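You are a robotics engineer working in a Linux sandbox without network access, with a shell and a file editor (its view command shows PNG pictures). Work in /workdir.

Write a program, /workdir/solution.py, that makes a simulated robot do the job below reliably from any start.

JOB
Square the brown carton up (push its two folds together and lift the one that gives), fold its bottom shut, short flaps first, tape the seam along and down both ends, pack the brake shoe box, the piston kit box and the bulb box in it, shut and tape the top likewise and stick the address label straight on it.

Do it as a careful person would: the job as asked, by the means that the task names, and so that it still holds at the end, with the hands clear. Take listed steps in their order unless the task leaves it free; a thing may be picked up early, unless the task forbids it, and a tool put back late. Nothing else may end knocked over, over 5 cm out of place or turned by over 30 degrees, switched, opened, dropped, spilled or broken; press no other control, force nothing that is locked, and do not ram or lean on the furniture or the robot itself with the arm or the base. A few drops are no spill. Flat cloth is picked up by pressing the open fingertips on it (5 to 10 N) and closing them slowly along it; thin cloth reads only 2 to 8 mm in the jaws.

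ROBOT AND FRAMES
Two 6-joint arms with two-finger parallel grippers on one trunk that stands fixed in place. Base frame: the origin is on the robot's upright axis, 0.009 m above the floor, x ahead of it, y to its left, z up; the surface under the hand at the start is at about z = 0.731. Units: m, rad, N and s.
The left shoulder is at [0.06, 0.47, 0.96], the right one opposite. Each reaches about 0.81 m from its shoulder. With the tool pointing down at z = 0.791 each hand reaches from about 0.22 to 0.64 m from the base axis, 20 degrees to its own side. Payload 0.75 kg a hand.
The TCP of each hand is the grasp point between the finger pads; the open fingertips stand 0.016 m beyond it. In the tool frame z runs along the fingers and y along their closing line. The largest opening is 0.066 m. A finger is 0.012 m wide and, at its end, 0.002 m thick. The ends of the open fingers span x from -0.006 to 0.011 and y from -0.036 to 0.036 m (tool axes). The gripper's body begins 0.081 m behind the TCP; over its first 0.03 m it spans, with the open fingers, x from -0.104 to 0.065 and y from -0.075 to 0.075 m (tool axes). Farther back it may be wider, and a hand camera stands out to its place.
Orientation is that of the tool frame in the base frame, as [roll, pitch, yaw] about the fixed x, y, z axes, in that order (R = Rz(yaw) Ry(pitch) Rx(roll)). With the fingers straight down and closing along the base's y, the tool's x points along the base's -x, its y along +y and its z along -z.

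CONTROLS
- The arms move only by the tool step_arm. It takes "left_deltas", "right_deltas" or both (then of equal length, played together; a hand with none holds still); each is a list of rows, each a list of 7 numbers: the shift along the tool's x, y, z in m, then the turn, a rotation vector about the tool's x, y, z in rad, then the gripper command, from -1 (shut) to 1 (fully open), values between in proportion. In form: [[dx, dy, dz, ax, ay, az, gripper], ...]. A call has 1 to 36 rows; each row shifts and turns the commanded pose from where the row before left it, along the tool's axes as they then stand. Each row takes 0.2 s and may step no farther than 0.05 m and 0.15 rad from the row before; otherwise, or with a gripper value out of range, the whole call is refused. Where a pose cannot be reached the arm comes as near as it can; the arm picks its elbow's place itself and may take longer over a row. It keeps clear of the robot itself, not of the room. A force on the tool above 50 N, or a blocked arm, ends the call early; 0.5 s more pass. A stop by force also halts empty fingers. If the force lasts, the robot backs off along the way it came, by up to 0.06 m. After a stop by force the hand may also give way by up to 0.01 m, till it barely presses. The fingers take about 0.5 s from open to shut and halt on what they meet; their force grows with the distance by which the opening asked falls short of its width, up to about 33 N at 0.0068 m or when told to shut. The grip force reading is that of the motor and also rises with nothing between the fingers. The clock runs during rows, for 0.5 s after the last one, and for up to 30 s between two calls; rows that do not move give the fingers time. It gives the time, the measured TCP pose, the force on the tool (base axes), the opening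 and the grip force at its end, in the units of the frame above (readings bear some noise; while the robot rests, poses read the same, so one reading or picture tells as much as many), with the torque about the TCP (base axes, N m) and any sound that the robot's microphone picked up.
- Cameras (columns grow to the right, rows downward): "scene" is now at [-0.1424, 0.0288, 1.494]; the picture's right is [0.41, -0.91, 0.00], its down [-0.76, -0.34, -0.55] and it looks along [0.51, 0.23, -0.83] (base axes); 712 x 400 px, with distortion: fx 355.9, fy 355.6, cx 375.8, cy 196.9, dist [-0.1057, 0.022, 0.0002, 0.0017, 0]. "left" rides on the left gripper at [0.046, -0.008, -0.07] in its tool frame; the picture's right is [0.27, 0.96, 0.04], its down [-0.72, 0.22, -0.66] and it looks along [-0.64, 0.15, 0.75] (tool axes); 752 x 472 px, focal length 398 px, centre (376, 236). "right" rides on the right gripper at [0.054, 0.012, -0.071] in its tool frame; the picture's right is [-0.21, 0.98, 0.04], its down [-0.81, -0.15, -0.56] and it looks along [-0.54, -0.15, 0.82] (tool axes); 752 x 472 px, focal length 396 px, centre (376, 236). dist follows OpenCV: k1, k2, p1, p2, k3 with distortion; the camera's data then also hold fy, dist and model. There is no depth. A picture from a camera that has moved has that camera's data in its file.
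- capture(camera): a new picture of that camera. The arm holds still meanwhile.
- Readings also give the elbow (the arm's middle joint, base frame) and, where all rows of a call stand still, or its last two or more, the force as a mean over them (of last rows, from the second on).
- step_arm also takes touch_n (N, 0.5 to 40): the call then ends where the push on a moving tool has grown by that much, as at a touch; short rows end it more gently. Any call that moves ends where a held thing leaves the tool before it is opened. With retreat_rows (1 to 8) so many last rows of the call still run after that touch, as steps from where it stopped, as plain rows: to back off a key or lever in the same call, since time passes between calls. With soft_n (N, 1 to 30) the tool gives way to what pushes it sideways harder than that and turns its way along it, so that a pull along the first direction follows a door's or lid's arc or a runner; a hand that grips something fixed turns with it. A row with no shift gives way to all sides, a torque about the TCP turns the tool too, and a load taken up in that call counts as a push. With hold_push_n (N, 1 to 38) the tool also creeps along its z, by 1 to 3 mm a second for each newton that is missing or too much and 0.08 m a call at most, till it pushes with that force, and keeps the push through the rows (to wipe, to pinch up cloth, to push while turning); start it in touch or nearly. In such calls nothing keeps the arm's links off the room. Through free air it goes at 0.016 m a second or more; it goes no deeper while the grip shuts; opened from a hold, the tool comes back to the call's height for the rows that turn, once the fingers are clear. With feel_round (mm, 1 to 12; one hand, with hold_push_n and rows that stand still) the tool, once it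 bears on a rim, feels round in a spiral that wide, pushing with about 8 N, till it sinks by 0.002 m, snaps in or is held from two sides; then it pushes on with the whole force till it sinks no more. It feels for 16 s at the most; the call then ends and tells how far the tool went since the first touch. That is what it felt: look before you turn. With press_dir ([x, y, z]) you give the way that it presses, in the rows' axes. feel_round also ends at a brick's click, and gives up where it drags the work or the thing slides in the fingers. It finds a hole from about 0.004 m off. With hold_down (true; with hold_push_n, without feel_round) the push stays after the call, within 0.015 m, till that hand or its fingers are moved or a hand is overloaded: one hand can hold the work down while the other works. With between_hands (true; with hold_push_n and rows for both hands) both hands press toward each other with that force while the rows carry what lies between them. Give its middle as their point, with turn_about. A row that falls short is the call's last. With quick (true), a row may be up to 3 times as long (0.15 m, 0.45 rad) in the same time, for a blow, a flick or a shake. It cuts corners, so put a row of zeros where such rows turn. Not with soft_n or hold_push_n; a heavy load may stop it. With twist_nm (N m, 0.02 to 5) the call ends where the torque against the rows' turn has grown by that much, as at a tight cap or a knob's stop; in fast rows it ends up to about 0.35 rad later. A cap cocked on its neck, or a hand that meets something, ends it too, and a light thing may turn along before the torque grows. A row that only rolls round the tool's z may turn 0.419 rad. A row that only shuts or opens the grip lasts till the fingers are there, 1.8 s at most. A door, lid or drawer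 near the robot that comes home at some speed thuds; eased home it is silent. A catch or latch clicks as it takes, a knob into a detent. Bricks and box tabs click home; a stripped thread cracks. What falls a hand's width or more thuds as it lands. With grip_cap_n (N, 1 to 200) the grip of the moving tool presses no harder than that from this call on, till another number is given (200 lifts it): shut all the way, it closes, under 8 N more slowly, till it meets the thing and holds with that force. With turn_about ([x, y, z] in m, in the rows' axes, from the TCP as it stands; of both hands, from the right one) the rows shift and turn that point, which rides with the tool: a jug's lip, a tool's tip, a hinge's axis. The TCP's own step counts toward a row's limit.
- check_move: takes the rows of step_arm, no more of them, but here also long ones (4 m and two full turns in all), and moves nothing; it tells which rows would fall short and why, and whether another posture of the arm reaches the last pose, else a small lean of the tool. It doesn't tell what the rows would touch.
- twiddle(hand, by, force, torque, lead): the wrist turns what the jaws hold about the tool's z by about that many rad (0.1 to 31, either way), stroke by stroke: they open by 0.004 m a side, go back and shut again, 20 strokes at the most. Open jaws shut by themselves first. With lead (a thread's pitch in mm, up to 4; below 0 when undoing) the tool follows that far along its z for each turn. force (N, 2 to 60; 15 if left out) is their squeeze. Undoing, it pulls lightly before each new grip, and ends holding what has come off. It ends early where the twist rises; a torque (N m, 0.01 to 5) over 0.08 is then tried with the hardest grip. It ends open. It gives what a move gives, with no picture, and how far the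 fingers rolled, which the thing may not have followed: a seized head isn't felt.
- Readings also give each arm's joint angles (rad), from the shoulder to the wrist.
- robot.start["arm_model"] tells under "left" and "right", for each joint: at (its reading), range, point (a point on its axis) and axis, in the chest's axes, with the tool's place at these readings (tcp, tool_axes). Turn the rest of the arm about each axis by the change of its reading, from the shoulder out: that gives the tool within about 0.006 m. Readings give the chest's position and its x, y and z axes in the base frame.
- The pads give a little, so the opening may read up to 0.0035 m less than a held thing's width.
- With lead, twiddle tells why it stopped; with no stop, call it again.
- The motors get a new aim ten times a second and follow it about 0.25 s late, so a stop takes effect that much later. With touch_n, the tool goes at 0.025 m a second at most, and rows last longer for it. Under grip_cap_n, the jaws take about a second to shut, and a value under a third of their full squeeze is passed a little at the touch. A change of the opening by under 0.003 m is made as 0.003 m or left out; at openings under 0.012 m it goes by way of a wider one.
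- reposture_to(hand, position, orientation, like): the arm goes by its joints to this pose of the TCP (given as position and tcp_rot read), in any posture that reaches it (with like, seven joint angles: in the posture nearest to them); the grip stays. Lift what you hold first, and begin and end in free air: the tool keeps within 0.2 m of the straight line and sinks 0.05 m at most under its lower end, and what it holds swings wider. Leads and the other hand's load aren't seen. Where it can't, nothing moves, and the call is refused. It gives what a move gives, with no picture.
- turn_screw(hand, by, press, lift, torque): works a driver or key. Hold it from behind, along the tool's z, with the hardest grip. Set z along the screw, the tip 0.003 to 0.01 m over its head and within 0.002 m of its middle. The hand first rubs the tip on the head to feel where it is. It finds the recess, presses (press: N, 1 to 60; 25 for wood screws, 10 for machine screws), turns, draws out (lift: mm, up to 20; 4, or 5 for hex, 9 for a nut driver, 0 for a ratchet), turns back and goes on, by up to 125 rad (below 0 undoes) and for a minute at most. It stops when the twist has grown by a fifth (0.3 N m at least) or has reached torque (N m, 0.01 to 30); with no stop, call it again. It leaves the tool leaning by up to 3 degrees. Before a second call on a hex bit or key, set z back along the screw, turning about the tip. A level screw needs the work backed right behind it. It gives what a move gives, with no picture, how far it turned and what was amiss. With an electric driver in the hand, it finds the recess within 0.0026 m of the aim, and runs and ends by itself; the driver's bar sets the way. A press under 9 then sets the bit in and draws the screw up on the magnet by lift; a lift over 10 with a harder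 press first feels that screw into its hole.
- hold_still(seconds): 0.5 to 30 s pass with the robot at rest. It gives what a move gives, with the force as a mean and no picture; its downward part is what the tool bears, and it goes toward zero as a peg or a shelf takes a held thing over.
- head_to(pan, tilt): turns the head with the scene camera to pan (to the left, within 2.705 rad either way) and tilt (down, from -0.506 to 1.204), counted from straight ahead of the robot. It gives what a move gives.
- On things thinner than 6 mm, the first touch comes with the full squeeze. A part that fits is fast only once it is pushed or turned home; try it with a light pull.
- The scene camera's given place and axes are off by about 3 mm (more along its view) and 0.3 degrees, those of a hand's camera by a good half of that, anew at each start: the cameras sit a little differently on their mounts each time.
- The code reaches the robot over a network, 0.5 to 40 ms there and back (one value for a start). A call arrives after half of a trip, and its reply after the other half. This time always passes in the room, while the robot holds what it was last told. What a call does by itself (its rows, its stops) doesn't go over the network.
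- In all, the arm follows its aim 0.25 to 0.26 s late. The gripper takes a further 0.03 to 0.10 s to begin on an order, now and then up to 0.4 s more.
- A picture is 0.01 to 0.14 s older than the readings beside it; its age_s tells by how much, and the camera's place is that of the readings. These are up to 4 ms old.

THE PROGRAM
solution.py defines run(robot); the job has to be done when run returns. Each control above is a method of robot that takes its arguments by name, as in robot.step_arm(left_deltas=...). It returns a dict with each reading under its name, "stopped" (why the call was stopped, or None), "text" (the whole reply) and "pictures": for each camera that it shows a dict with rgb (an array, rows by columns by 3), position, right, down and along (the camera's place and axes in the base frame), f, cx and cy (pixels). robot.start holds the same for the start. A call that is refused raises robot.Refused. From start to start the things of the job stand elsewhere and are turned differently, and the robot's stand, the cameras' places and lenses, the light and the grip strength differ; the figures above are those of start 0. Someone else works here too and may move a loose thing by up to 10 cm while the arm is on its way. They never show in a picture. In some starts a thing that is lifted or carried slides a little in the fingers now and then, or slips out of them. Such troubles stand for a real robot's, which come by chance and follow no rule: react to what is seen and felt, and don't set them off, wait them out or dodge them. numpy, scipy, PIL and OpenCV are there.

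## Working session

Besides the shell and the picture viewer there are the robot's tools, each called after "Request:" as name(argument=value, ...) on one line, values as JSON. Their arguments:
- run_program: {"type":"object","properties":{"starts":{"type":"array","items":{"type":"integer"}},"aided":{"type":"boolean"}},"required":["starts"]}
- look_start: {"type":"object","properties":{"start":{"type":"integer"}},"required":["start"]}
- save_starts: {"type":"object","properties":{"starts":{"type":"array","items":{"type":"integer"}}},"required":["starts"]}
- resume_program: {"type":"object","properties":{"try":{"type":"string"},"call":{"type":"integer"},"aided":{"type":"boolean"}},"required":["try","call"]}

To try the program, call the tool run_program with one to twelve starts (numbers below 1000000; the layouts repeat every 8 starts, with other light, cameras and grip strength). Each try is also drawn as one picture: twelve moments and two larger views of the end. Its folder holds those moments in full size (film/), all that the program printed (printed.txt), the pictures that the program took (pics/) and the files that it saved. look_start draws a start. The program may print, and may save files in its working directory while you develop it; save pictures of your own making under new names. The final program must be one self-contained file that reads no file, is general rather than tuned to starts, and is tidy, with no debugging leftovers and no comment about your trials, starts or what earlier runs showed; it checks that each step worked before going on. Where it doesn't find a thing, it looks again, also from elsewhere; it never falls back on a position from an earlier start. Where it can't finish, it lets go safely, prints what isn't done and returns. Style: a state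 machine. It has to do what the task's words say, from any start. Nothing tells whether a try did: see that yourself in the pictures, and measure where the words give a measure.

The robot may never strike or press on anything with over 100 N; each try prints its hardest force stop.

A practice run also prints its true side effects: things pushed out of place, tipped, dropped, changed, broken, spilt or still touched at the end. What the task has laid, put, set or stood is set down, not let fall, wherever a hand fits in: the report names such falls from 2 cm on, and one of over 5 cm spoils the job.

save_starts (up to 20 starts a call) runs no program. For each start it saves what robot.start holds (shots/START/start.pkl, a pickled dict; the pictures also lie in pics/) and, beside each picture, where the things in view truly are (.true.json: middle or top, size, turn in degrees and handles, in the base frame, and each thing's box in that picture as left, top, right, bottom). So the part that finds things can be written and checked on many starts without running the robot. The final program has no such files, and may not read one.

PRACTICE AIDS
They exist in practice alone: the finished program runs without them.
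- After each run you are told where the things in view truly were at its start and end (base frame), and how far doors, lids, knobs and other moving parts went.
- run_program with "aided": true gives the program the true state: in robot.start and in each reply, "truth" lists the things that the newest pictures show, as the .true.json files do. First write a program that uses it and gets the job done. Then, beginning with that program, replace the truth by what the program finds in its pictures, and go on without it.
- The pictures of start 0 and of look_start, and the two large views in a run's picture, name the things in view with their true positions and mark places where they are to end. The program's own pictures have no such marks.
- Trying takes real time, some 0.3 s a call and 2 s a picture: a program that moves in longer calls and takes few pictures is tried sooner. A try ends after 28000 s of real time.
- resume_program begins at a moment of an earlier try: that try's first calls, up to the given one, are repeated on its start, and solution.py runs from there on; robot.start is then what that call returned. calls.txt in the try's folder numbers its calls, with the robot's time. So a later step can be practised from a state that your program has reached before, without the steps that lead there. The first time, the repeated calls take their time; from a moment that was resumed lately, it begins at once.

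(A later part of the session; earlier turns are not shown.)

```bash
cd /workdir; ./L
```

```text
== 0 stand call 25 t=47
  [0] look | sq81 bro(438,-22,735)-87/0
  [1]  l(423,90,839) lag(-3,-6,0) F(-12,18,8) w44 r(438,-168,845) lag(-5,9,-1) F(-9,-14,6) w43 | sq81 bro(441,-22,735)-87/0
  [2]  l(395,90,928) lag(-5,-6,6) F(7,5,-7) w43 r(407,-169,935) lag(-4,10,5) F(8,-7,-6) w43 | sq82 bro(412,-26,824)-87/1
  [3]  l(328,33,914) lag(2,-3,5) F(-7,13,3) w43 r(498,-173,920) lag(-10,12,0) F(-3,-8,3) w43 | sq88 bro(326,-131,898)-52/90
  [4]  l(327,32,874) lag(3,-2,-3) F(-10,16,11) w42 r(499,-171,878) lag(-11,11,-7) F(-8,-8,9) w44 | sq88 bro(326,-132,859)-52/90
  [5]  l(310,57,869) lag(-1,-2,2) F(2,-6,-7) w43 r(508,-187,870) lag(0,1,1) F(-13,-1,5) w43 | sq89 bro(325,-132,859)-52/90
== 1 fold_short call 42 t=76
  [6] look l(293,78,990) lag(2,-1,1) F(4,-7,-5) w43 r(523,-211,983) lag(-1,4,8) F(2,1,-5) w43 | sq89 bro(325,-132,859)-52/90
  [7] 0 l(321,22,963) lag(-1,0,0) F(-4,10,-1) w0 r(477,-177,963) lag(-1,0,-1) F(16,4,0) w0 | sq89 bro(325,-132,859)-52/90
  [8] 35 l(335,1,957) lag(1,0,-1) F(-8,13,0) w0 r(466,-162,960) lag(-6,7,-4) F(17,0,2) w0 | sq88 bl32 br24 bro(325,-132,859)-52/90
  [9] 55 l(342,-10,947) lag(3,2,-1) F(-10,14,0) w0 r(457,-153,953) lag(-6,6,-6) F(16,1,1) w0 | sq88 bl54 br44 bro(324,-132,859)-52/90
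  [10] 70 l(346,-15,938) lag(4,2,-2) F(-9,12,3) w0 r(453,-148,945) lag(-7,5,-8) F(15,2,4) w0 | sq88 bl68 br57 bro(324,-132,859)-52/90
  [11] 100 l(350,-21,920) lag(3,4,-6) F(-7,11,3) w0 r(447,-140,927) lag(-5,1,-12) F(10,2,3) w0 | sq88 bl94 br86 bro(324,-132,859)-52/90
  [12] 142 l(347,-14,892) lag(1,5,-4) F(-7,9,1) w0 r(447,-141,901) lag(0,-6,-13) F(8,5,1) w0 | sq88 bl139 br122 bro(325,-132,859)-52/90
  [13] 65 l(347,-8,946) lag(0,1,3) F(6,-10,0) w0 r(449,-146,958) lag(0,-2,-9) F(-2,-1,-4) w0 | sq87 bl91 br63 bro(323,-130,859)-52/90
  [14] look l(330,442,1064) lag(0,8,-4) F(8,-2,3) w0 r(299,-555,1063) lag(1,5,-3) F(8,-2,4) w0 | bro(323,-130,859)-52/90
== 2 fold_long call 63 t=103
  [15] look | bro(323,-130,859)-52/90
  [16] held l(385,38,966) lag(1,1,1) F(0,1,0) w3 r(388,-61,901) lag(1,-4,-3) F(0,2,7) w66 | sq89 bl103 br95 tb2 bro(327,-137,860)-51/90
  [17] 44 l(359,13,955) lag(-5,1,-4) F(0,9,4) w4 | sq88 bb38 bl105 br96 tf2 bro(326,-138,859)-51/90
== 3 press_flaps call 80 t=143
  [18] look l(327,450,1065) lag(3,0,-5) F(0,-1,-6) w30 r(301,-554,1056) lag(-1,4,4) F(7,-2,1) w66 | bro(334,-144,859)-48/90
  [19] touch l(406,-22,968) lag(-5,-3,-2) F(-3,10,2) w0 r(304,-127,968) lag(0,-1,-1) F(-7,-7,-1) w0 | sq90 bb35 bl86 br84 tf3 bro(333,-145,859)-48/90
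  [20] flat l(396,-33,938) lag(-11,-4,-9) F(3,3,9) w0 r(343,-90,932) lag(-1,-4,-7) F(-5,-7,8) w0 | sq90 bb81 bf79 bl89 tb6 bro(338,-141,859)-48/90
  [21] open l(377,-51,936) lag(-9,-3,-9) F(-4,12,3) w50 r(343,-90,926) lag(-1,-4,-6) F(1,-2,7) w0 | sq90 bb90 bf88 bl90 tb6 bro(338,-141,859)-48/90
  [22] pressed l(374,-55,932) lag(-10,-1,-25) F(-8,24,13) w49 | sq90 bb90 bf90 bl90 tb5 tf2 bro(337,-142,859)-48/90
== 4 take_gun call 94 t=167
  [23] look r(301,-554,1056) lag(-1,4,4) F(2,0,-5) w0 | sq90 bb90 bf90 bl90 br90 tf6 bro(333,-146,859)-48/90
  [24] grip r(459,-358,760) lag(-4,-1,-2) F(-3,-1,5) w22 | sq90 bb90 bf90 bl90 tf6 bro(333,-146,859)-48/90
== 5 tape call 107 t=190
```

```bash
cd /workdir && wc -l p/*.py && cat mk2 && cat p/a_geom.py
```

```text
  262 p/a_geom.py
   36 p/b_things.py
   17 p/c_dev_eyes.py
  222 p/d_job.py
   53 p/z_dev.py
  590 total
#!/usr/bin/env python3
# mk2 [-r RUN -i SAVE] [-state S] [-stop S] [-n count] [-w watch,..] [-q] [-final]
import argparse,glob,pickle,base64,re
ap=argparse.ArgumentParser()
for o in('-r','-state','-stop'): ap.add_argument(o)
ap.add_argument('-i',type=int,default=-1);ap.add_argument('-n',type=int,default=999);ap.add_argument('-w',default='brown carton');ap.add_argument('-q',action='store_true');ap.add_argument('-final',action='store_true')
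a=ap.parse_args();F=sorted(glob.glob('/workdir/p/*.py'))
if a.final: s=''.join(l for f in F if 'dev' not in f for l in open(f) if not l.rstrip().endswith('#D')).rstrip()+'\n'
else:
    D=dict(call=0,saved=None,state=a.state,stop=a.stop,count=a.n,watch=a.w.split(','),pics=not a.q,reply=None)
    if a.r:
        run=sorted(glob.glob('/workdir/runs/'+a.r+'*'))[-1];st,n,blob,r=pickle.load(open(run+'/saves.pkl','rb'))[0][a.i]
        D.update(call=n,saved=base64.b64encode(blob).decode());pickle.dump(r,open('/tmp/reply.pkl','wb'));print('resume',run.split('/')[-1],'call',n,st)
    s=''.join(open(f).read() for f in F)+f'DEV={D!r}\n'
open('/workdir/solution.py','w').write(s);compile(s,'solution.py','exec')
"""Erects, packs, tapes and labels a carton with two arms. Units: m, rad, N; names ending in _deg hold degrees."""
from dataclasses import dataclass, replace

import cv2
import numpy as np
from scipy.ndimage import map_coordinates
from scipy.optimize import least_squares
from scipy.spatial.transform import Rotation

# ---------------------------------------------------------------- geometry

rad, deg, sin, cos, norm = np.radians, np.degrees, np.sin, np.cos, np.linalg.norm
X, Y, Z = np.eye(3)


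def vec(*values):
    return np.array(values, float)


def unit(v):
    return v / norm(v)


def turn(axis, angle):
    x, y, z = axis
    k = np.array([[0, -z, y], [z, 0, -x], [-y, x, 0]])
    return np.eye(3) + sin(angle) * k + (1 - cos(angle)) * k @ k


def from_rotvec(v):
    angle = norm(v)
    return turn(v / angle, angle) if angle > 1e-12 else np.eye(3)


def to_rotvec(R):
    return Rotation.from_matrix(R).as_rotvec()


def wrap(angle, period=2 * np.pi):
    return (angle + period / 2) % period - period / 2


def heading(v):
    return np.arctan2(v[1], v[0])


def level(angle):
    return vec(cos(angle), sin(angle), 0)


def axes(z, x):
    """Tool axes with the fingers along z and the camera on the side of x."""
    z = unit(z)
    x = unit(x - z * (x @ z))
    return np.column_stack([x, np.cross(z, x), z])


def dipped(direction, dip_deg):
    """A level direction, tipped downward."""
    return direction * cos(rad(dip_deg)) - Z * sin(rad(dip_deg))


def mix(a, b, s):
    return [x + (y - x) * s for x, y in zip(a, b)]


@dataclass
class Pose:
    """A frame in the base frame; for a hand, gap is the opening of its jaws (None leaves them)."""
    p: np.ndarray
    R: np.ndarray
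    gap: float = None

    def at(self, x, y, z):
        return self.p + self.R @ vec(x, y, z)

    def moved(self, shift):
        return replace(self, p=self.p + shift)

    def back(self, distance):
        return self.moved(-self.R[:, 2] * distance)

    def toward(self, other, s):
        return Pose(self.p + (other.p - self.p) * s, self.R @ from_rotvec(to_rotvec(self.R.T @ other.R) * s), other.gap)


def fingertips(point, R, gap=None, x=0.004, y=0.0):
    """The hand pose that puts the spot (x, y) of the fingers' end plane on a point."""
    return Pose(point - R @ vec(x, y, 0.016), R, gap)


class Trouble(Exception):
    """A step did not work."""


# ---------------------------------------------------------------- arms

HANDS = ('left', 'right')
SIDE = {'left': -1.0, 'right': 1.0}
SHOULDER = {'left': vec(0.06, 0.47, 0.96), 'right': vec(0.06, -0.47, 0.96)}
UPPER_ARM, FOREARM, HAND, ELBOW_CRANK = 0.30586, 0.3, 0.19974, 0.196
JOINT_LOW = vec(-3.054, -1.815, 0.035, -3.054, -1.8326, -3.054)
JOINT_HIGH = vec(3.054, 1.2217, 3.1067, 3.054, 2.199, 3.054)
JOINT_FRICTION = vec(0.0025, 0.015, 0.007, 0.003, 0.004, 0.003)
WIDE = 0.066


def forward(hand, q):
    s = SIDE[hand]
    base = turn(Z, s * q[0])
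    forearm = base @ turn(Y, q[1] + q[2])
    R = forearm @ turn(Z, s * q[3]) @ turn(Y, q[4]) @ turn(Z, s * q[5])
    upper = base @ vec(sin(q[1] + ELBOW_CRANK), 0, cos(q[1] + ELBOW_CRANK))
    return Pose(SHOULDER[hand] + upper * UPPER_ARM + forearm[:, 2] * FOREARM + R[:, 2] * HAND, R)


def spare_reach(hand, pose):
    return UPPER_ARM + FOREARM - norm(pose.at(0, 0, -HAND) - SHOULDER[hand])


def postures(hand, pose):
    """The two sets of joint angles that reach a pose: wrist bent one way or the other."""
    if spare_reach(hand, pose) <= 0:
        raise Trouble(f'the {hand} hand cannot reach {pose.p.round(3)}')
    s, wrist = SIDE[hand], pose.at(0, 0, -HAND) - SHOULDER[hand]
    bend = np.arccos((wrist @ wrist - UPPER_ARM ** 2 - FOREARM ** 2) / (2 * UPPER_ARM * FOREARM))
    lift = np.arctan2(norm(wrist[:2]), wrist[2]) - np.arctan2(FOREARM * sin(bend), UPPER_ARM + FOREARM * cos(bend))
    M = (turn(Z, heading(wrist)) @ turn(Y, lift + bend)).T @ pose.R
    arm = [s * heading(wrist), lift - ELBOW_CRANK, bend + ELBOW_CRANK]
    a, b, c = s * heading(M[:, 2]), np.arccos(np.clip(M[2, 2], -1, 1)), s * np.arctan2(M[2, 1], -M[2, 0])
    return vec(*arm, a, b, c), vec(*arm, wrap(a + np.pi), -b, wrap(c + np.pi))


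def joint_room(q):
    return np.min(np.minimum(q - JOINT_LOW, JOINT_HIGH - q))


def joint_path(hand, q, poses):
    path = []
    for pose in poses:
        q = min(postures(hand, pose), key=lambda option: np.abs(option - q).sum())
        path.append(q)


def best_posture(hand, poses):
    """Joint angles at the first pose from which the others are followed farthest from the joints' ends."""
    poses = poses[:1] + [a.toward(b, s / 6) for a, b in zip(poses, poses[1:]) for s in range(1, 7)]

    def merit(q):
        return min(joint_room(np.unwrap(joint_path(hand, q, poses), axis=0)), 0.5) - 0.05 * abs(q[3])
    return max(postures(hand, poses[0]), key=merit)


class Arms:
    """Moves both arms in true joint angles, allowing for the readings' offsets, friction and sag."""

    def __init__(self, robot):
        self.robot = robot
        self.reply = robot.start
        self.offset, self.lead, self.trim = ({hand: np.zeros(6) for hand in HANDS} for _ in range(3))
        self.aim = {hand: self.joints(hand) for hand in HANDS}
        self.sent = {hand: forward(hand, self.reading(hand)) for hand in HANDS}
        self.gap = {hand: WIDE for hand in HANDS}
        self.heard = ''

    def reading(self, hand):
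        return np.delete(self.reply[hand + '_joint angles'], 2)

    def joints(self, hand):
        return self.reading(hand) + self.offset[hand]

    def pose(self, hand):
        return forward(hand, self.joints(hand))

    def goal(self, hand):
        return forward(hand, self.aim[hand])

    def lag(self, hand):
        """How far the hand stays behind its goal, as when it presses on something."""
        return self.goal(hand).p - self.pose(hand).p

    def width(self, hand):
        return self.reply[hand + '_gripper_width']

    def restart(self, hand):
        """Takes up the command where the arm stands, as the robot does after a stop."""
        self.sent[hand] = forward(hand, self.reading(hand))
        self.aim[hand] = self.joints(hand)
        self.lead[hand] = np.zeros(6)

    def follow(self, paths, gaps=None, **options):
        """Plays joint paths of equal length; returns whether they ran to their end."""
        rows = {hand: [] for hand in paths}
        for i in range(min(map(len, paths.values()))):
            goals, pieces = {}, 1
            for hand, path in paths.items():
                pull = self.lead[hand] + (path[i] - self.aim[hand]) * JOINT_FRICTION / 0.001
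                self.lead[hand], self.aim[hand] = np.clip(pull, -JOINT_FRICTION, JOINT_FRICTION), path[i]
                if gaps and gaps[hand][i] is not None:
                    self.gap[hand] = min(gaps[hand][i], WIDE)
                a, b = self.sent[hand], forward(hand, path[i] - self.offset[hand] + self.lead[hand] + self.trim[hand])
                pieces = max(pieces, 1 + int(max(norm(b.p - a.p) / 0.045, norm(to_rotvec(a.R.T @ b.R)) / 0.14)))
                goals[hand] = b
            for hand, goal in goals.items():
                for left in range(pieces, 0, -1):
                    a, b = self.sent[hand], self.sent[hand].toward(goal, 1 / left)
                    row = [*a.R.T @ (b.p - a.p), *to_rotvec(a.R.T @ b.R), 2 * self.gap[hand] / WIDE - 1]
                    rows[hand].append([float(value) for value in row])
                    self.sent[hand] = b
        count = min(map(len, rows.values()))
        for part in np.array_split(np.arange(count), -(-count // 36)):
            deltas = {hand + '_deltas': [rows[hand][i] for i in part] for hand in rows}
            self.reply = self.robot.step_arm(**deltas, **options)
            self.heard += ''.join(line for line in self.reply['text'].split('\n') if line.startswith('heard'))
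            if self.reply['stopped']:
                for hand in rows:
                    self.restart(hand)
                return False
        return True

    def swing(self, **targets):
        """Moves through free air by the joints. A target is joint angles, a pose, or a list of the poses to come."""
        ends, count = {}, 1
        for hand, target in targets.items():
            target = [target] if isinstance(target, Pose) else target
            if isinstance(target, list):
                self.gap[hand] = self.gap[hand] if target[0].gap is None else target[0].gap
                target = best_posture(hand, target)
            change = np.abs(target - self.aim[hand]) / vec(0.07, 0.08, 0.1, 0.13, 0.13, 0.13)
            ends[hand], count = target, max(count, 1 + int(change.max()))
        shares = [*np.arange(1, count + 1) / (count + 0.3), 1, 1]
        self.follow({hand: [self.aim[hand] + (end - self.aim[hand]) * s for s in shares] for hand, end in ends.items()})

    def sweep(self, poses_at, count, rest=1, **options):
        """Follows poses_at(s), a pose for each moving hand, as s goes from 0 to 1."""
        steps = [poses_at(min(1, i / count)) for i in range(1, count + rest + 1)]
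        poses = {hand: [step[hand] for step in steps] for hand in steps[0]}
        return self.follow({hand: joint_path(hand, self.aim[hand], poses[hand]) for hand in poses},
                           {hand: [pose.gap for pose in poses[hand]] for hand in poses}, **options)

    def line(self, step=0.02, left=None, right=None, **options):
        ends = {hand: (self.goal(hand), pose) for hand, pose in zip(HANDS, (left, right)) if pose}
        count = 1 + int(max(max(norm(b.p - a.p) / step, norm(to_rotvec(a.R.T @ b.R)) / 0.08) for a, b in ends.values()))
        return self.sweep(lambda s: {hand: a.toward(b, s) for hand, (a, b) in ends.items()}, count, **options)

    def settle(self, *hands, within=0.0015):
        """In free air, works off what is left between the hands and their goals."""
        for _ in range(4):
            paths = {hand: [self.aim[hand]] * 2 for hand in hands if norm(self.lag(hand)) > within}
            if not paths:
                return
            for hand in paths:
                self.trim[hand] = np.clip(self.trim[hand] + self.aim[hand] - self.joints(hand), -0.05, 0.05)
                self.aim[hand] = self.joints(hand)
            self.follow(paths)

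    def jaws(self, hand, gap, force=200):
        self.follow({hand: [self.aim[hand]] * 4}, {hand: [gap] * 4}, grip_cap_n=force)
        return self.width(hand)
```

```bash
cd /workdir && cat p/b_things.py p/c_dev_eyes.py p/d_job.py p/z_dev.py
```

```text
# ---------------------------------------------------------------- the things

LENGTH, WIDTH, HEIGHT, CARD = 0.22, 0.15, 0.101, 0.004
FLAP = (0.076, 0.075, 0.076, 0.075)
NEAR, RIGHT, FAR, LEFT = range(4)
OPEN, SHUT = np.zeros(4), np.full(4, np.pi / 2)

GUN_GRIP, GUN_ROLLER, ROLLER_RADIUS = vec(-0.055, -0.017, -0.004), vec(0.141, -0.05, 0), 0.0125
GUN_IN_HAND = np.diag([1.0, -1, -1])


@dataclass
class Carton:
    """p is the tube's middle; R has x along the long walls and z toward the end that is worked on."""
    p: np.ndarray
    R: np.ndarray
    corner: float
    upper: np.ndarray
    lower: np.ndarray

    def wall(self, side):
        """The middle of a wall, with x along it and y inward."""
        along = (X, level(self.corner), -X, -level(self.corner))
        R = self.R @ np.column_stack([along[side], np.cross(Z, along[side]), Z])
        return Pose(self.p + self.R @ along[side - 1] * (WIDTH, LENGTH)[side % 2] / 2 - R[:, 1] * CARD / 2, R)

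    def flap(self, side, angle, end=1):
        """The middle of a flap's crease, with z along the flap as it stands at that angle."""
        wall = self.wall(side)
        return Pose(wall.at(0, 0, end * (HEIGHT / 2 - CARD * (side % 2))), wall.R @ turn(X, -end * angle))

    def lid(self):
        """The middle of the seam once the upper flaps are shut."""
        return Pose(self.p + self.R[:, 2] * (HEIGHT + CARD) / 2, self.R)


class Eyes:
    def __init__(s,robot,arms): s.robot=robot;s.arms=arms;s.table=0.7327
    def carton(s,guess=None):
        note('look');T=SPY.T;f=T['brown carton'];o=vec(*f['centre']);u=level(rad(f['yaw']));u*=-np.sign(u[1])
        sq=[rad(180-t['now'] if 'back' in n else t['now']) for n,t in list(SPY.seen.items())+list(T.items()) if 'wall' in n][0]
        if f['tilt']<45:
            R=np.column_stack([u,Z,np.cross(u,Z)]);return Carton(o+R@(level(sq)*0.075+Y*0.002),R,sq,OPEN,OPEN)
        w=np.cross(Z,u);R=np.column_stack([u,w,Z]);up=SPY.job.upright;k=-1 if up else 1
        if up: sq=np.pi-sq
        names=['back','right','front','left'] if up else ['front','right','back','left']
        return Carton(o+k*R@(level(sq)*0.075+Y*0.002),R,sq,rad([T.get(f"{n} {'top' if up else 'bottom'} flap",{}).get('now',0) for n in names]),SHUT if up else OPEN)
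    def thing(s,n):
        t=SPY.T[n];return Pose(vec(*t['centre']),turn(Z,rad(t['yaw'])))
    def gun(s):
        note('look');return s.thing('red tape gun') if 'red tape gun' in SPY.T else Pose(vec(0.512,-0.348,0.762),turn(Z,rad(-6)))


# ---------------------------------------------------------------- the job

PARK = {'left': Pose(vec(0.33, 0.45, 1.06), axes(-Z, -X)), 'right': Pose(vec(0.3, -0.55, 1.06), axes(-Z, -X))}


def clamp(middle, yaw, roll_deg, dips_deg, clearance, stagger=0.0):
    """Both hands' fingertips on the end walls; the carton between them is rolled about its long axis."""
    along = level(yaw)
    up = turn(along, rad(roll_deg)) @ Z
    poses = {}
    for hand, dip in zip(HANDS, rad(dips_deg)):
        inward = -SIDE[hand] * along
        spot = middle - inward * (LENGTH / 2 + CARD + clearance + 0.006 * abs(sin(dip))) + up * SIDE[hand] * stagger / 2
        poses[hand] = fingertips(spot, axes(inward * cos(dip) - up * sin(dip), -up))
    return poses


def pinch(carton, hand, side, angle_deg, gap=None):
    """The hand at its own end of a long flap that stands at that angle."""
    flap = carton.flap(side, rad(angle_deg))
    inward = -SIDE[hand] * carton.R[:, 0]
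    R = axes(inward * cos(rad(22)) - flap.R[:, 2] * sin(rad(22)), -flap.R[:, 2])
    return fingertips(flap.at(0, 0, 0.048) - inward * (LENGTH / 2 - 0.022), R, gap)


def gun_hand(lid, along, height, lean_deg):
    """The right hand's pose for a place of the roller; the handle leans by lean_deg the way the gun travels."""
    u, lean = lid.R[:, 0], rad(lean_deg)
    gun = np.column_stack([u * sin(lean) - Z * cos(lean), u * cos(lean) + Z * sin(lean), -lid.R[:, 1]])
    return Pose(lid.at(along, 0, height) + gun @ (GUN_GRIP - GUN_ROLLER), gun @ GUN_IN_HAND)


class Job:
    def __init__(self, robot):
        self.arms = Arms(robot)
        self.eyes = Eyes(robot, self.arms)
        self.state = 'prepare'
        self.upright = False
        self.carton = self.gun_home = None

    def run(self):
        while self.state != 'done':
            checkpoint(self)  #D
            self.state = getattr(self, self.state)()
        checkpoint(self)  #D

    def look(self):
        self.carton = self.eyes.carton(self.carton)
        return self.carton

    def prepare(self):
        self.arms.reply = self.arms.robot.head_to(pan=0, tilt=0.95)
        for h, o in zip(HANDS, DEVOFF[3]): self.arms.offset[h] = rad(o); self.arms.aim[h] += rad(o)  #D
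        return 'square'

    def square(self):
        arms, carton = self.arms, self.look()
        u, foot = carton.R[:, 0], carton.wall(NEAR).at(0, -CARD / 2, 0)

        def left(height, out, tilt_deg=20):
            return fingertips(foot - u * (LENGTH / 2 + out) + Z * height, axes(dipped(u, 90 - tilt_deg), -u), 0.053, x=-0.004)

        def right(height, out, tilt_deg=25):
            return fingertips(foot + u * (LENGTH / 2 + WIDTH + out) + Z * height, axes(dipped(-u, 90 - tilt_deg), u), 0.053, x=-0.002)

        def opened(angle):
            shift = np.interp(angle, [24, 70], [-0.01, 0.08])
            radius = WIDTH - np.interp(angle, [12, 24, 60, 80, 95, 120], [0.036, 0.014, 0.004, 0.002, 0.004, 0.002])
            height = CARD + radius * sin(rad(angle)) + np.interp(angle, [12, 50], [0.02, 0])
            give = np.interp(angle, [12, 24, 50, 80, 96], [-0.004, 0, 0.003, 0.002, 0.008])
            return {'left': left(np.interp(angle, [12, 24, 50, 96], [0.002, 0.012, 0.012, 0.03]), give - shift, np.interp(angle, [40, 96], [20, 56])),
                    'right': right(height, shift + radius * cos(rad(angle)) - WIDTH, np.interp(angle, [20, 60, 90, 135], [25, 30, 25, 15]))}

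        arms.swing(left=left(0.06, 0.01), right=right(0.06, 0.012))
        arms.line(0.01, left(0.015, 0.008), right(0.02, 0.008))
        arms.settle(*HANDS)
        arms.line(0.005, left(0.002, 0.006), right(0.011, 0.006))
        arms.settle('right')
        height = 0.011
        for out in (-0.004, -0.012, -0.02, -0.03, -0.04, -0.048):
            arms.line(0.005, right=right(height, out))
            height += 0.7 * (right(0.011, out).p - arms.pose('right').p)[2]
        arms.line(0.005, right=right(0.045, -0.048))
        note('up')  #D
        arms.sweep(lambda s: opened(12 + 84 * s), 35)
        note('96')  #D
        arms.line(0.01, left(0.05, -0.04, 56))
        arms.line(0.025, left(0.2, 0.15, 40))
        arms.sweep(lambda s: {'right': opened(96 + 49 * s)['right']}, 20)
        note('145')  #D
        arms.line(0.008, right=arms.pose('right').moved(Z * 0.09 + u * 0.05), rest=6)
        arms.line(0.025, right=right(0.25, 0.1, 40))
        return 'stand'

    def work_place(self):
        return vec(0.39, -0.08, self.eyes.table), rad(-60)

    def stand(self):
        arms, carton = self.arms, self.look()
        yaw, grip = heading(carton.R[:, 0]), carton.p + carton.R @ (level(carton.corner) * 0.023 + Z * 0.012)
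        place, new_yaw = self.work_place()
        new_yaw += np.clip(np.pi / 2 - carton.corner, 0, rad(10))
        place = place + level(new_yaw + np.pi / 2) * 0.023 + Z * (HEIGHT / 2 + FLAP[NEAR] + 0.012)
        dips, new_dips = vec(15, 15), vec(-8, -13)
        arms.gap = dict.fromkeys(HANDS, 0.043)
        arms.swing(**clamp(grip + Z * 0.15, yaw, 0, dips, 0.08))
        arms.line(**clamp(grip, yaw, 0, dips, 0.025, 0.005))
        arms.line(**clamp(grip, yaw, 0, dips, 0.01, 0.005))
        arms.settle(*HANDS)
        keys = [(grip, yaw, 0, dips, 0.01), (grip, yaw, 0, dips, -0.008), (grip + vec(-0.03, 0, 0.095), yaw, 0, dips, -0.008),
                (place + Z * 0.048, new_yaw, -90, new_dips, -0.008), (place, new_yaw, -90, new_dips, -0.008), (place, new_yaw, -90, new_dips, 0.025)]
        for a, b, count in zip(keys, keys[1:], (6, 8, 22, 8, 8)):
            arms.sweep(lambda s: clamp(*mix(a, b, s), 0.005), count)
            note()  #D
        arms.line(**clamp(place + Z * 0.12, new_yaw, -90, new_dips, 0.05))
        return 'fold_short'

    def fold_short(self):
        arms, found = self.arms, self.look()
        skew = found.corner - np.pi / 2

        def push(angle_deg, squared, off=0.0, up=0.0):
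            carton = replace(found, R=turn(Z, skew * squared) @ found.R, corner=found.corner - skew * min(squared, 1))
            u, w = carton.R[:, 0], carton.R[:, 1]
            poses = {}
            for hand, side in zip(HANDS, (LEFT, RIGHT)):
                dip = np.interp(angle_deg, [0, 90, 120, 145], [45, 52, 68, 80])
                R = turn(u, rad(8)) @ axes(dipped(-SIDE[hand] * u, dip), -w)
                poses[hand] = fingertips(carton.flap(side, rad(angle_deg)).at(0, -0.003 - off, 0.045) + w * 0.012 + Z * up, R, 0)
            return poses

        arms.swing(**{hand: [push(0, 0, 0.06, 0.02)[hand], push(90, 1)[hand], push(140, 1)[hand]] for hand in HANDS})
        arms.line(**push(0, 0, 0.012))
        arms.settle(*HANDS, within=0.003)
        most = 130 if self.upright else 142
        keys = [(0, 0, 0.012), (0, 0, 0), (35, 0, 0), (55, 0.9, 0), (70, 1.5, 0), (100, 1.8, 0), (most, 1.8, 0), (65, 1.8, 0.01)]
        for a, b, count in zip(keys, keys[1:], (3, 7, 6, 6, 8, 10, 12)):
            arms.sweep(lambda s: push(*mix(a, b, s)), count)
            note(b[0])  #D
        arms.line(**push(30, 1.8, 0.03, 0.08))
        arms.swing(**PARK)
        if min(self.look().upper[[LEFT, RIGHT]]) < rad(55): return 'done'  #D
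        return 'fold_long'

    def fold_long(self):
        arms, carton = self.arms, self.look()
        lid, start = carton.lid(), deg(carton.upper[FAR])
        u, w = carton.R[:, 0], carton.R[:, 1]

        def hold(up):
            return fingertips(lid.at(-0.052, 0.012, up - 0.016), turn(u, rad(14)) @ axes(dipped(-u, 67), -w), WIDE, y=0.035)

        def roll(a, b):
            arms.sweep(lambda s: {'left': pinch(carton, 'left', FAR, a + (b - a) * s)}, 1 + int(abs(b - a) / 4))

        grip = pinch(carton, 'left', FAR, start, 0.04)
        arms.swing(left=[grip.back(0.08).moved(Z * 0.03), grip, pinch(carton, 'left', FAR, 80)], right=hold(0.14))
        arms.line(left=grip.back(0.05))
        arms.line(left=grip, right=hold(0.06))
        arms.settle(*HANDS, within=0.002)
        arms.jaws('left', 0, 15)
        arms.line(0.005, right=hold(0))
        note('held')  #D
        roll(start, 44)
        note('44')  #D
        arms.line(0.01, right=hold(0.14))
        arms.swing(right=PARK['right'])
        roll(44, 76)
        roll(76, 38)
        arms.jaws('left', 0.03)
        arms.line(left=pinch(carton, 'left', FAR, 38).back(0.07))
        arms.swing(left=PARK['left'])
        return 'press_flaps'

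    def take_gun(self):
        arms, gun = self.arms, self.eyes.gun()
        self.gun_home = gun
        grip = Pose(gun.at(*GUN_GRIP), gun.R @ GUN_IN_HAND, 0.05)
        arms.swing(right=grip.back(0.2))
        arms.line(right=grip.back(0.05))
        arms.line(0.01, right=grip)
        arms.settle('right')
        arms.jaws('right', 0)
        note('grip')  #D
        arms.line(0.008, right=replace(grip, gap=0).back(0.04))
        arms.line(right=replace(grip, gap=0).back(0.25))
        return 'tape'

    def press_flaps(self):
        arms, carton = self.arms, self.look()
        u, w = carton.R[:, 0], carton.R[:, 1]
        near, far = deg(carton.upper[[NEAR, FAR]])

        def left(angle_deg, off=0.0, gap=0.0, lean_deg=12):
            spot = carton.flap(FAR, rad(angle_deg)).at(0.05, -0.002 - off, 0.047)
            R = turn(u, rad(-lean_deg)) @ axes(dipped(u, 62), -Z)
            return fingertips(spot, R, gap, x=0.009, y=gap / 2 + 0.001)

        def right(angle_deg, off=0.0):
            spot = carton.flap(NEAR, rad(angle_deg)).at(-0.04, -0.003 - off, 0.047)
            return fingertips(spot, axes(dipped(unit(2 * w - u), 50 + angle_deg / 15), -u), 0)

        arms.swing(left=left(far, 0.012).back(0.08), right=[right(near, 0.05).moved(Z * 0.06), right(90)])
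        arms.line(left=left(far, 0.012), right=right(near, 0.012))
        arms.settle(*HANDS, within=0.003)
        arms.line(0.005, left(far), right(near))
        note('touch')  #D
        arms.sweep(lambda s: {'left': left(far + (90 - far) * s), 'right': right(near + (90 - near) * s)}, 18)
        note('flat')  #D
        arms.line(0.005, left(90, -0.008), right(90, -0.005))
        arms.sweep(lambda s: {'left': left(90, -0.008, 0.05 * s)}, 8)
        note('open')  #D
        arms.sweep(lambda s: {'left': left(90, -0.008 - 0.015 * s, 0.05, 12 * (1 - s))}, 6)
        note('pressed')  #D
        arms.line(0.01, right=right(90).back(0.08))
        arms.swing(right=PARK['right'])
        return 'take_gun'

    def tape(self):
        return 'done'


import pickle, base64, traceback, time, zlib
np.set_printoptions(precision=4,suppress=True,linewidth=200)
DEVOFF={0:[[0.32,0,-0.45,-0.54,1.11,-2.83],[-1.31,-0.1,-0.1,3.11,0.6,-1.52]],3:[[0.56,-0.14,0.57,-0.97,-1.76,-2.38],[0.9,-0.33,0.94,-0.86,-3.14,3.08]]}
def log(*a):
    with open('log.txt','a') as f: print(*a,file=f)
I_=lambda v:','.join(str(int(round(x))) for x in v)
class Spy:
    def __init__(s,robot): s.r=robot;s.start=robot.start;s.Refused=robot.Refused;s.n=DEV['call'];s.shots=[];s.T={};s.seen={};s.moved=set();s.saves=[];s.trace=[];s.job=None;s.snd=[]
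    def __getattr__(s,name):
        def f(**k):
            r=getattr(s.r,name)(**k);s.n+=1
            if name=='capture':
                a=s.job.arms;p=dict(r['pictures'][k['camera']]);p['rgb']=cv2.imencode('.png',p['rgb'])[1].ravel()
                s.shots.append(dict(cam=k['camera'],tag=s.job.state,pic=p,q={h:a.joints(h) for h in HANDS},r={k:v for k,v in a.reply.items() if k!='pictures'},truth=r.get('truth'),n=s.n))
                s.seen={t['name'].replace('brown carton ',''):t for t in r.get('truth') or []};s.T.update(s.seen)
            else:
                s.moved|={h for h in HANDS if h+'_deltas' in k}
                s.trace.append((s.n,s.job.state,{h:s.job.arms.aim[h] for h in HANDS},{k:v for k,v in r.items() if k not in('pictures','truth')}))
                if r['stopped']: log('  STOP',s.n,r['stopped'])
                s.snd+=[l[7:] for l in r['text'].split('\n') if l.startswith('heard')]
                ex=[l for l in r['text'].split('\n') if not any(k in l for k in('time_s','_position','tcp_rot','_force','mean force','torque:','gripper_w','joint angles','elbow:','chest','head pan','joints allow','stops so','stopped in','heard'))]
                if ex: log('  note',s.n,ex)
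            return r
        return f
def note(tag='',cam='scene',*more):
    a=SPY.job.arms;T={}
    if cam and DEV['pics']: SPY.capture(camera=cam);SPY.shots[-1]['tag']=tag;T=SPY.seen
    log(' ',f'[{len(SPY.shots)-1}]' if T else '',tag,*[f"{h[0]}({I_(a.pose(h).p*1000)}) lag({I_(a.lag(h)*1000)}) F({I_(a.reply[h+'_force'])}) w{a.width(h)*1000:.0f}" for h in HANDS if h in SPY.moved],'|',
        *['sq%.0f'%(180-t['now'] if 'back' in n else t['now']) for n,t in T.items() if 'wall' in n][:1],*sorted(f"{''.join(w[0] for w in n.split()[1::-1])}{t['now']:.0f}" for n,t in T.items() if 'flap' in n and abs(t['now'])>1.5 and not(SPY.job.upright and 'bottom' in n and t['now']>88)),
        *[f"{n[:3]}({I_(vec(*T[n]['centre'])*1000)}){T[n].get('yaw',0):.0f}/{T[n].get('tilt','')}" for n in DEV['watch'] if n in T],*SPY.snd,*more);SPY.moved=set();SPY.snd=[]
def checkpoint(job):
    d={k:v for k,v in job.__dict__.items() if k not in('arms','eyes')}
    SPY.saves.append((job.state,SPY.n,pickle.dumps((plain(d),plain({k:v for k,v in job.arms.__dict__.items() if k not in('robot','reply')}),plain({k:v for k,v in job.eyes.__dict__.items() if k not in('robot','arms')}),SPY.T)),{k:v for k,v in job.arms.reply.items() if k!='pictures'}))
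    log(f"== {len(SPY.saves)-1} {job.state} call {SPY.n} t={job.arms.reply['time_s']:.0f}")
    if len(SPY.saves)>DEV['count'] or (len(SPY.saves)>1 and job.state==DEV['stop']): raise KeyboardInterrupt
def plain(v):
    if hasattr(v,'__dataclass_fields__'): return ('@',type(v).__name__,plain(v.__dict__))
    if isinstance(v,dict): return {k:plain(x) for k,x in v.items()}
    return [plain(x) for x in v] if isinstance(v,list) else v
def rich(v):
    if isinstance(v,tuple) and len(v)==3 and isinstance(v[0],str) and v[0]=='@': return globals()[v[1]](**rich(v[2]))
    if isinstance(v,dict): return {k:rich(x) for k,x in v.items()}
    return [rich(x) for x in v] if isinstance(v,list) else v
def run(robot):
    global SPY
    SPY=Spy(robot);job=SPY.job=Job(SPY)
    if DEV['saved']:
        a,b,c,SPY.T=pickle.loads(base64.b64decode(DEV['saved']));job.__dict__.update(rich(a));job.arms.__dict__.update(rich(b));job.eyes.__dict__.update(rich(c))
    if DEV['state']: job.state=DEV['state']
    try: job.run()
    except KeyboardInterrupt: pass
    except Exception: log(traceback.format_exc()[-700:]);print('EXCEPTION')
    pickle.dump(SPY.shots,open('log.pkl','wb'));pickle.dump((SPY.saves,SPY.trace),open('saves.pkl','wb'))
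```

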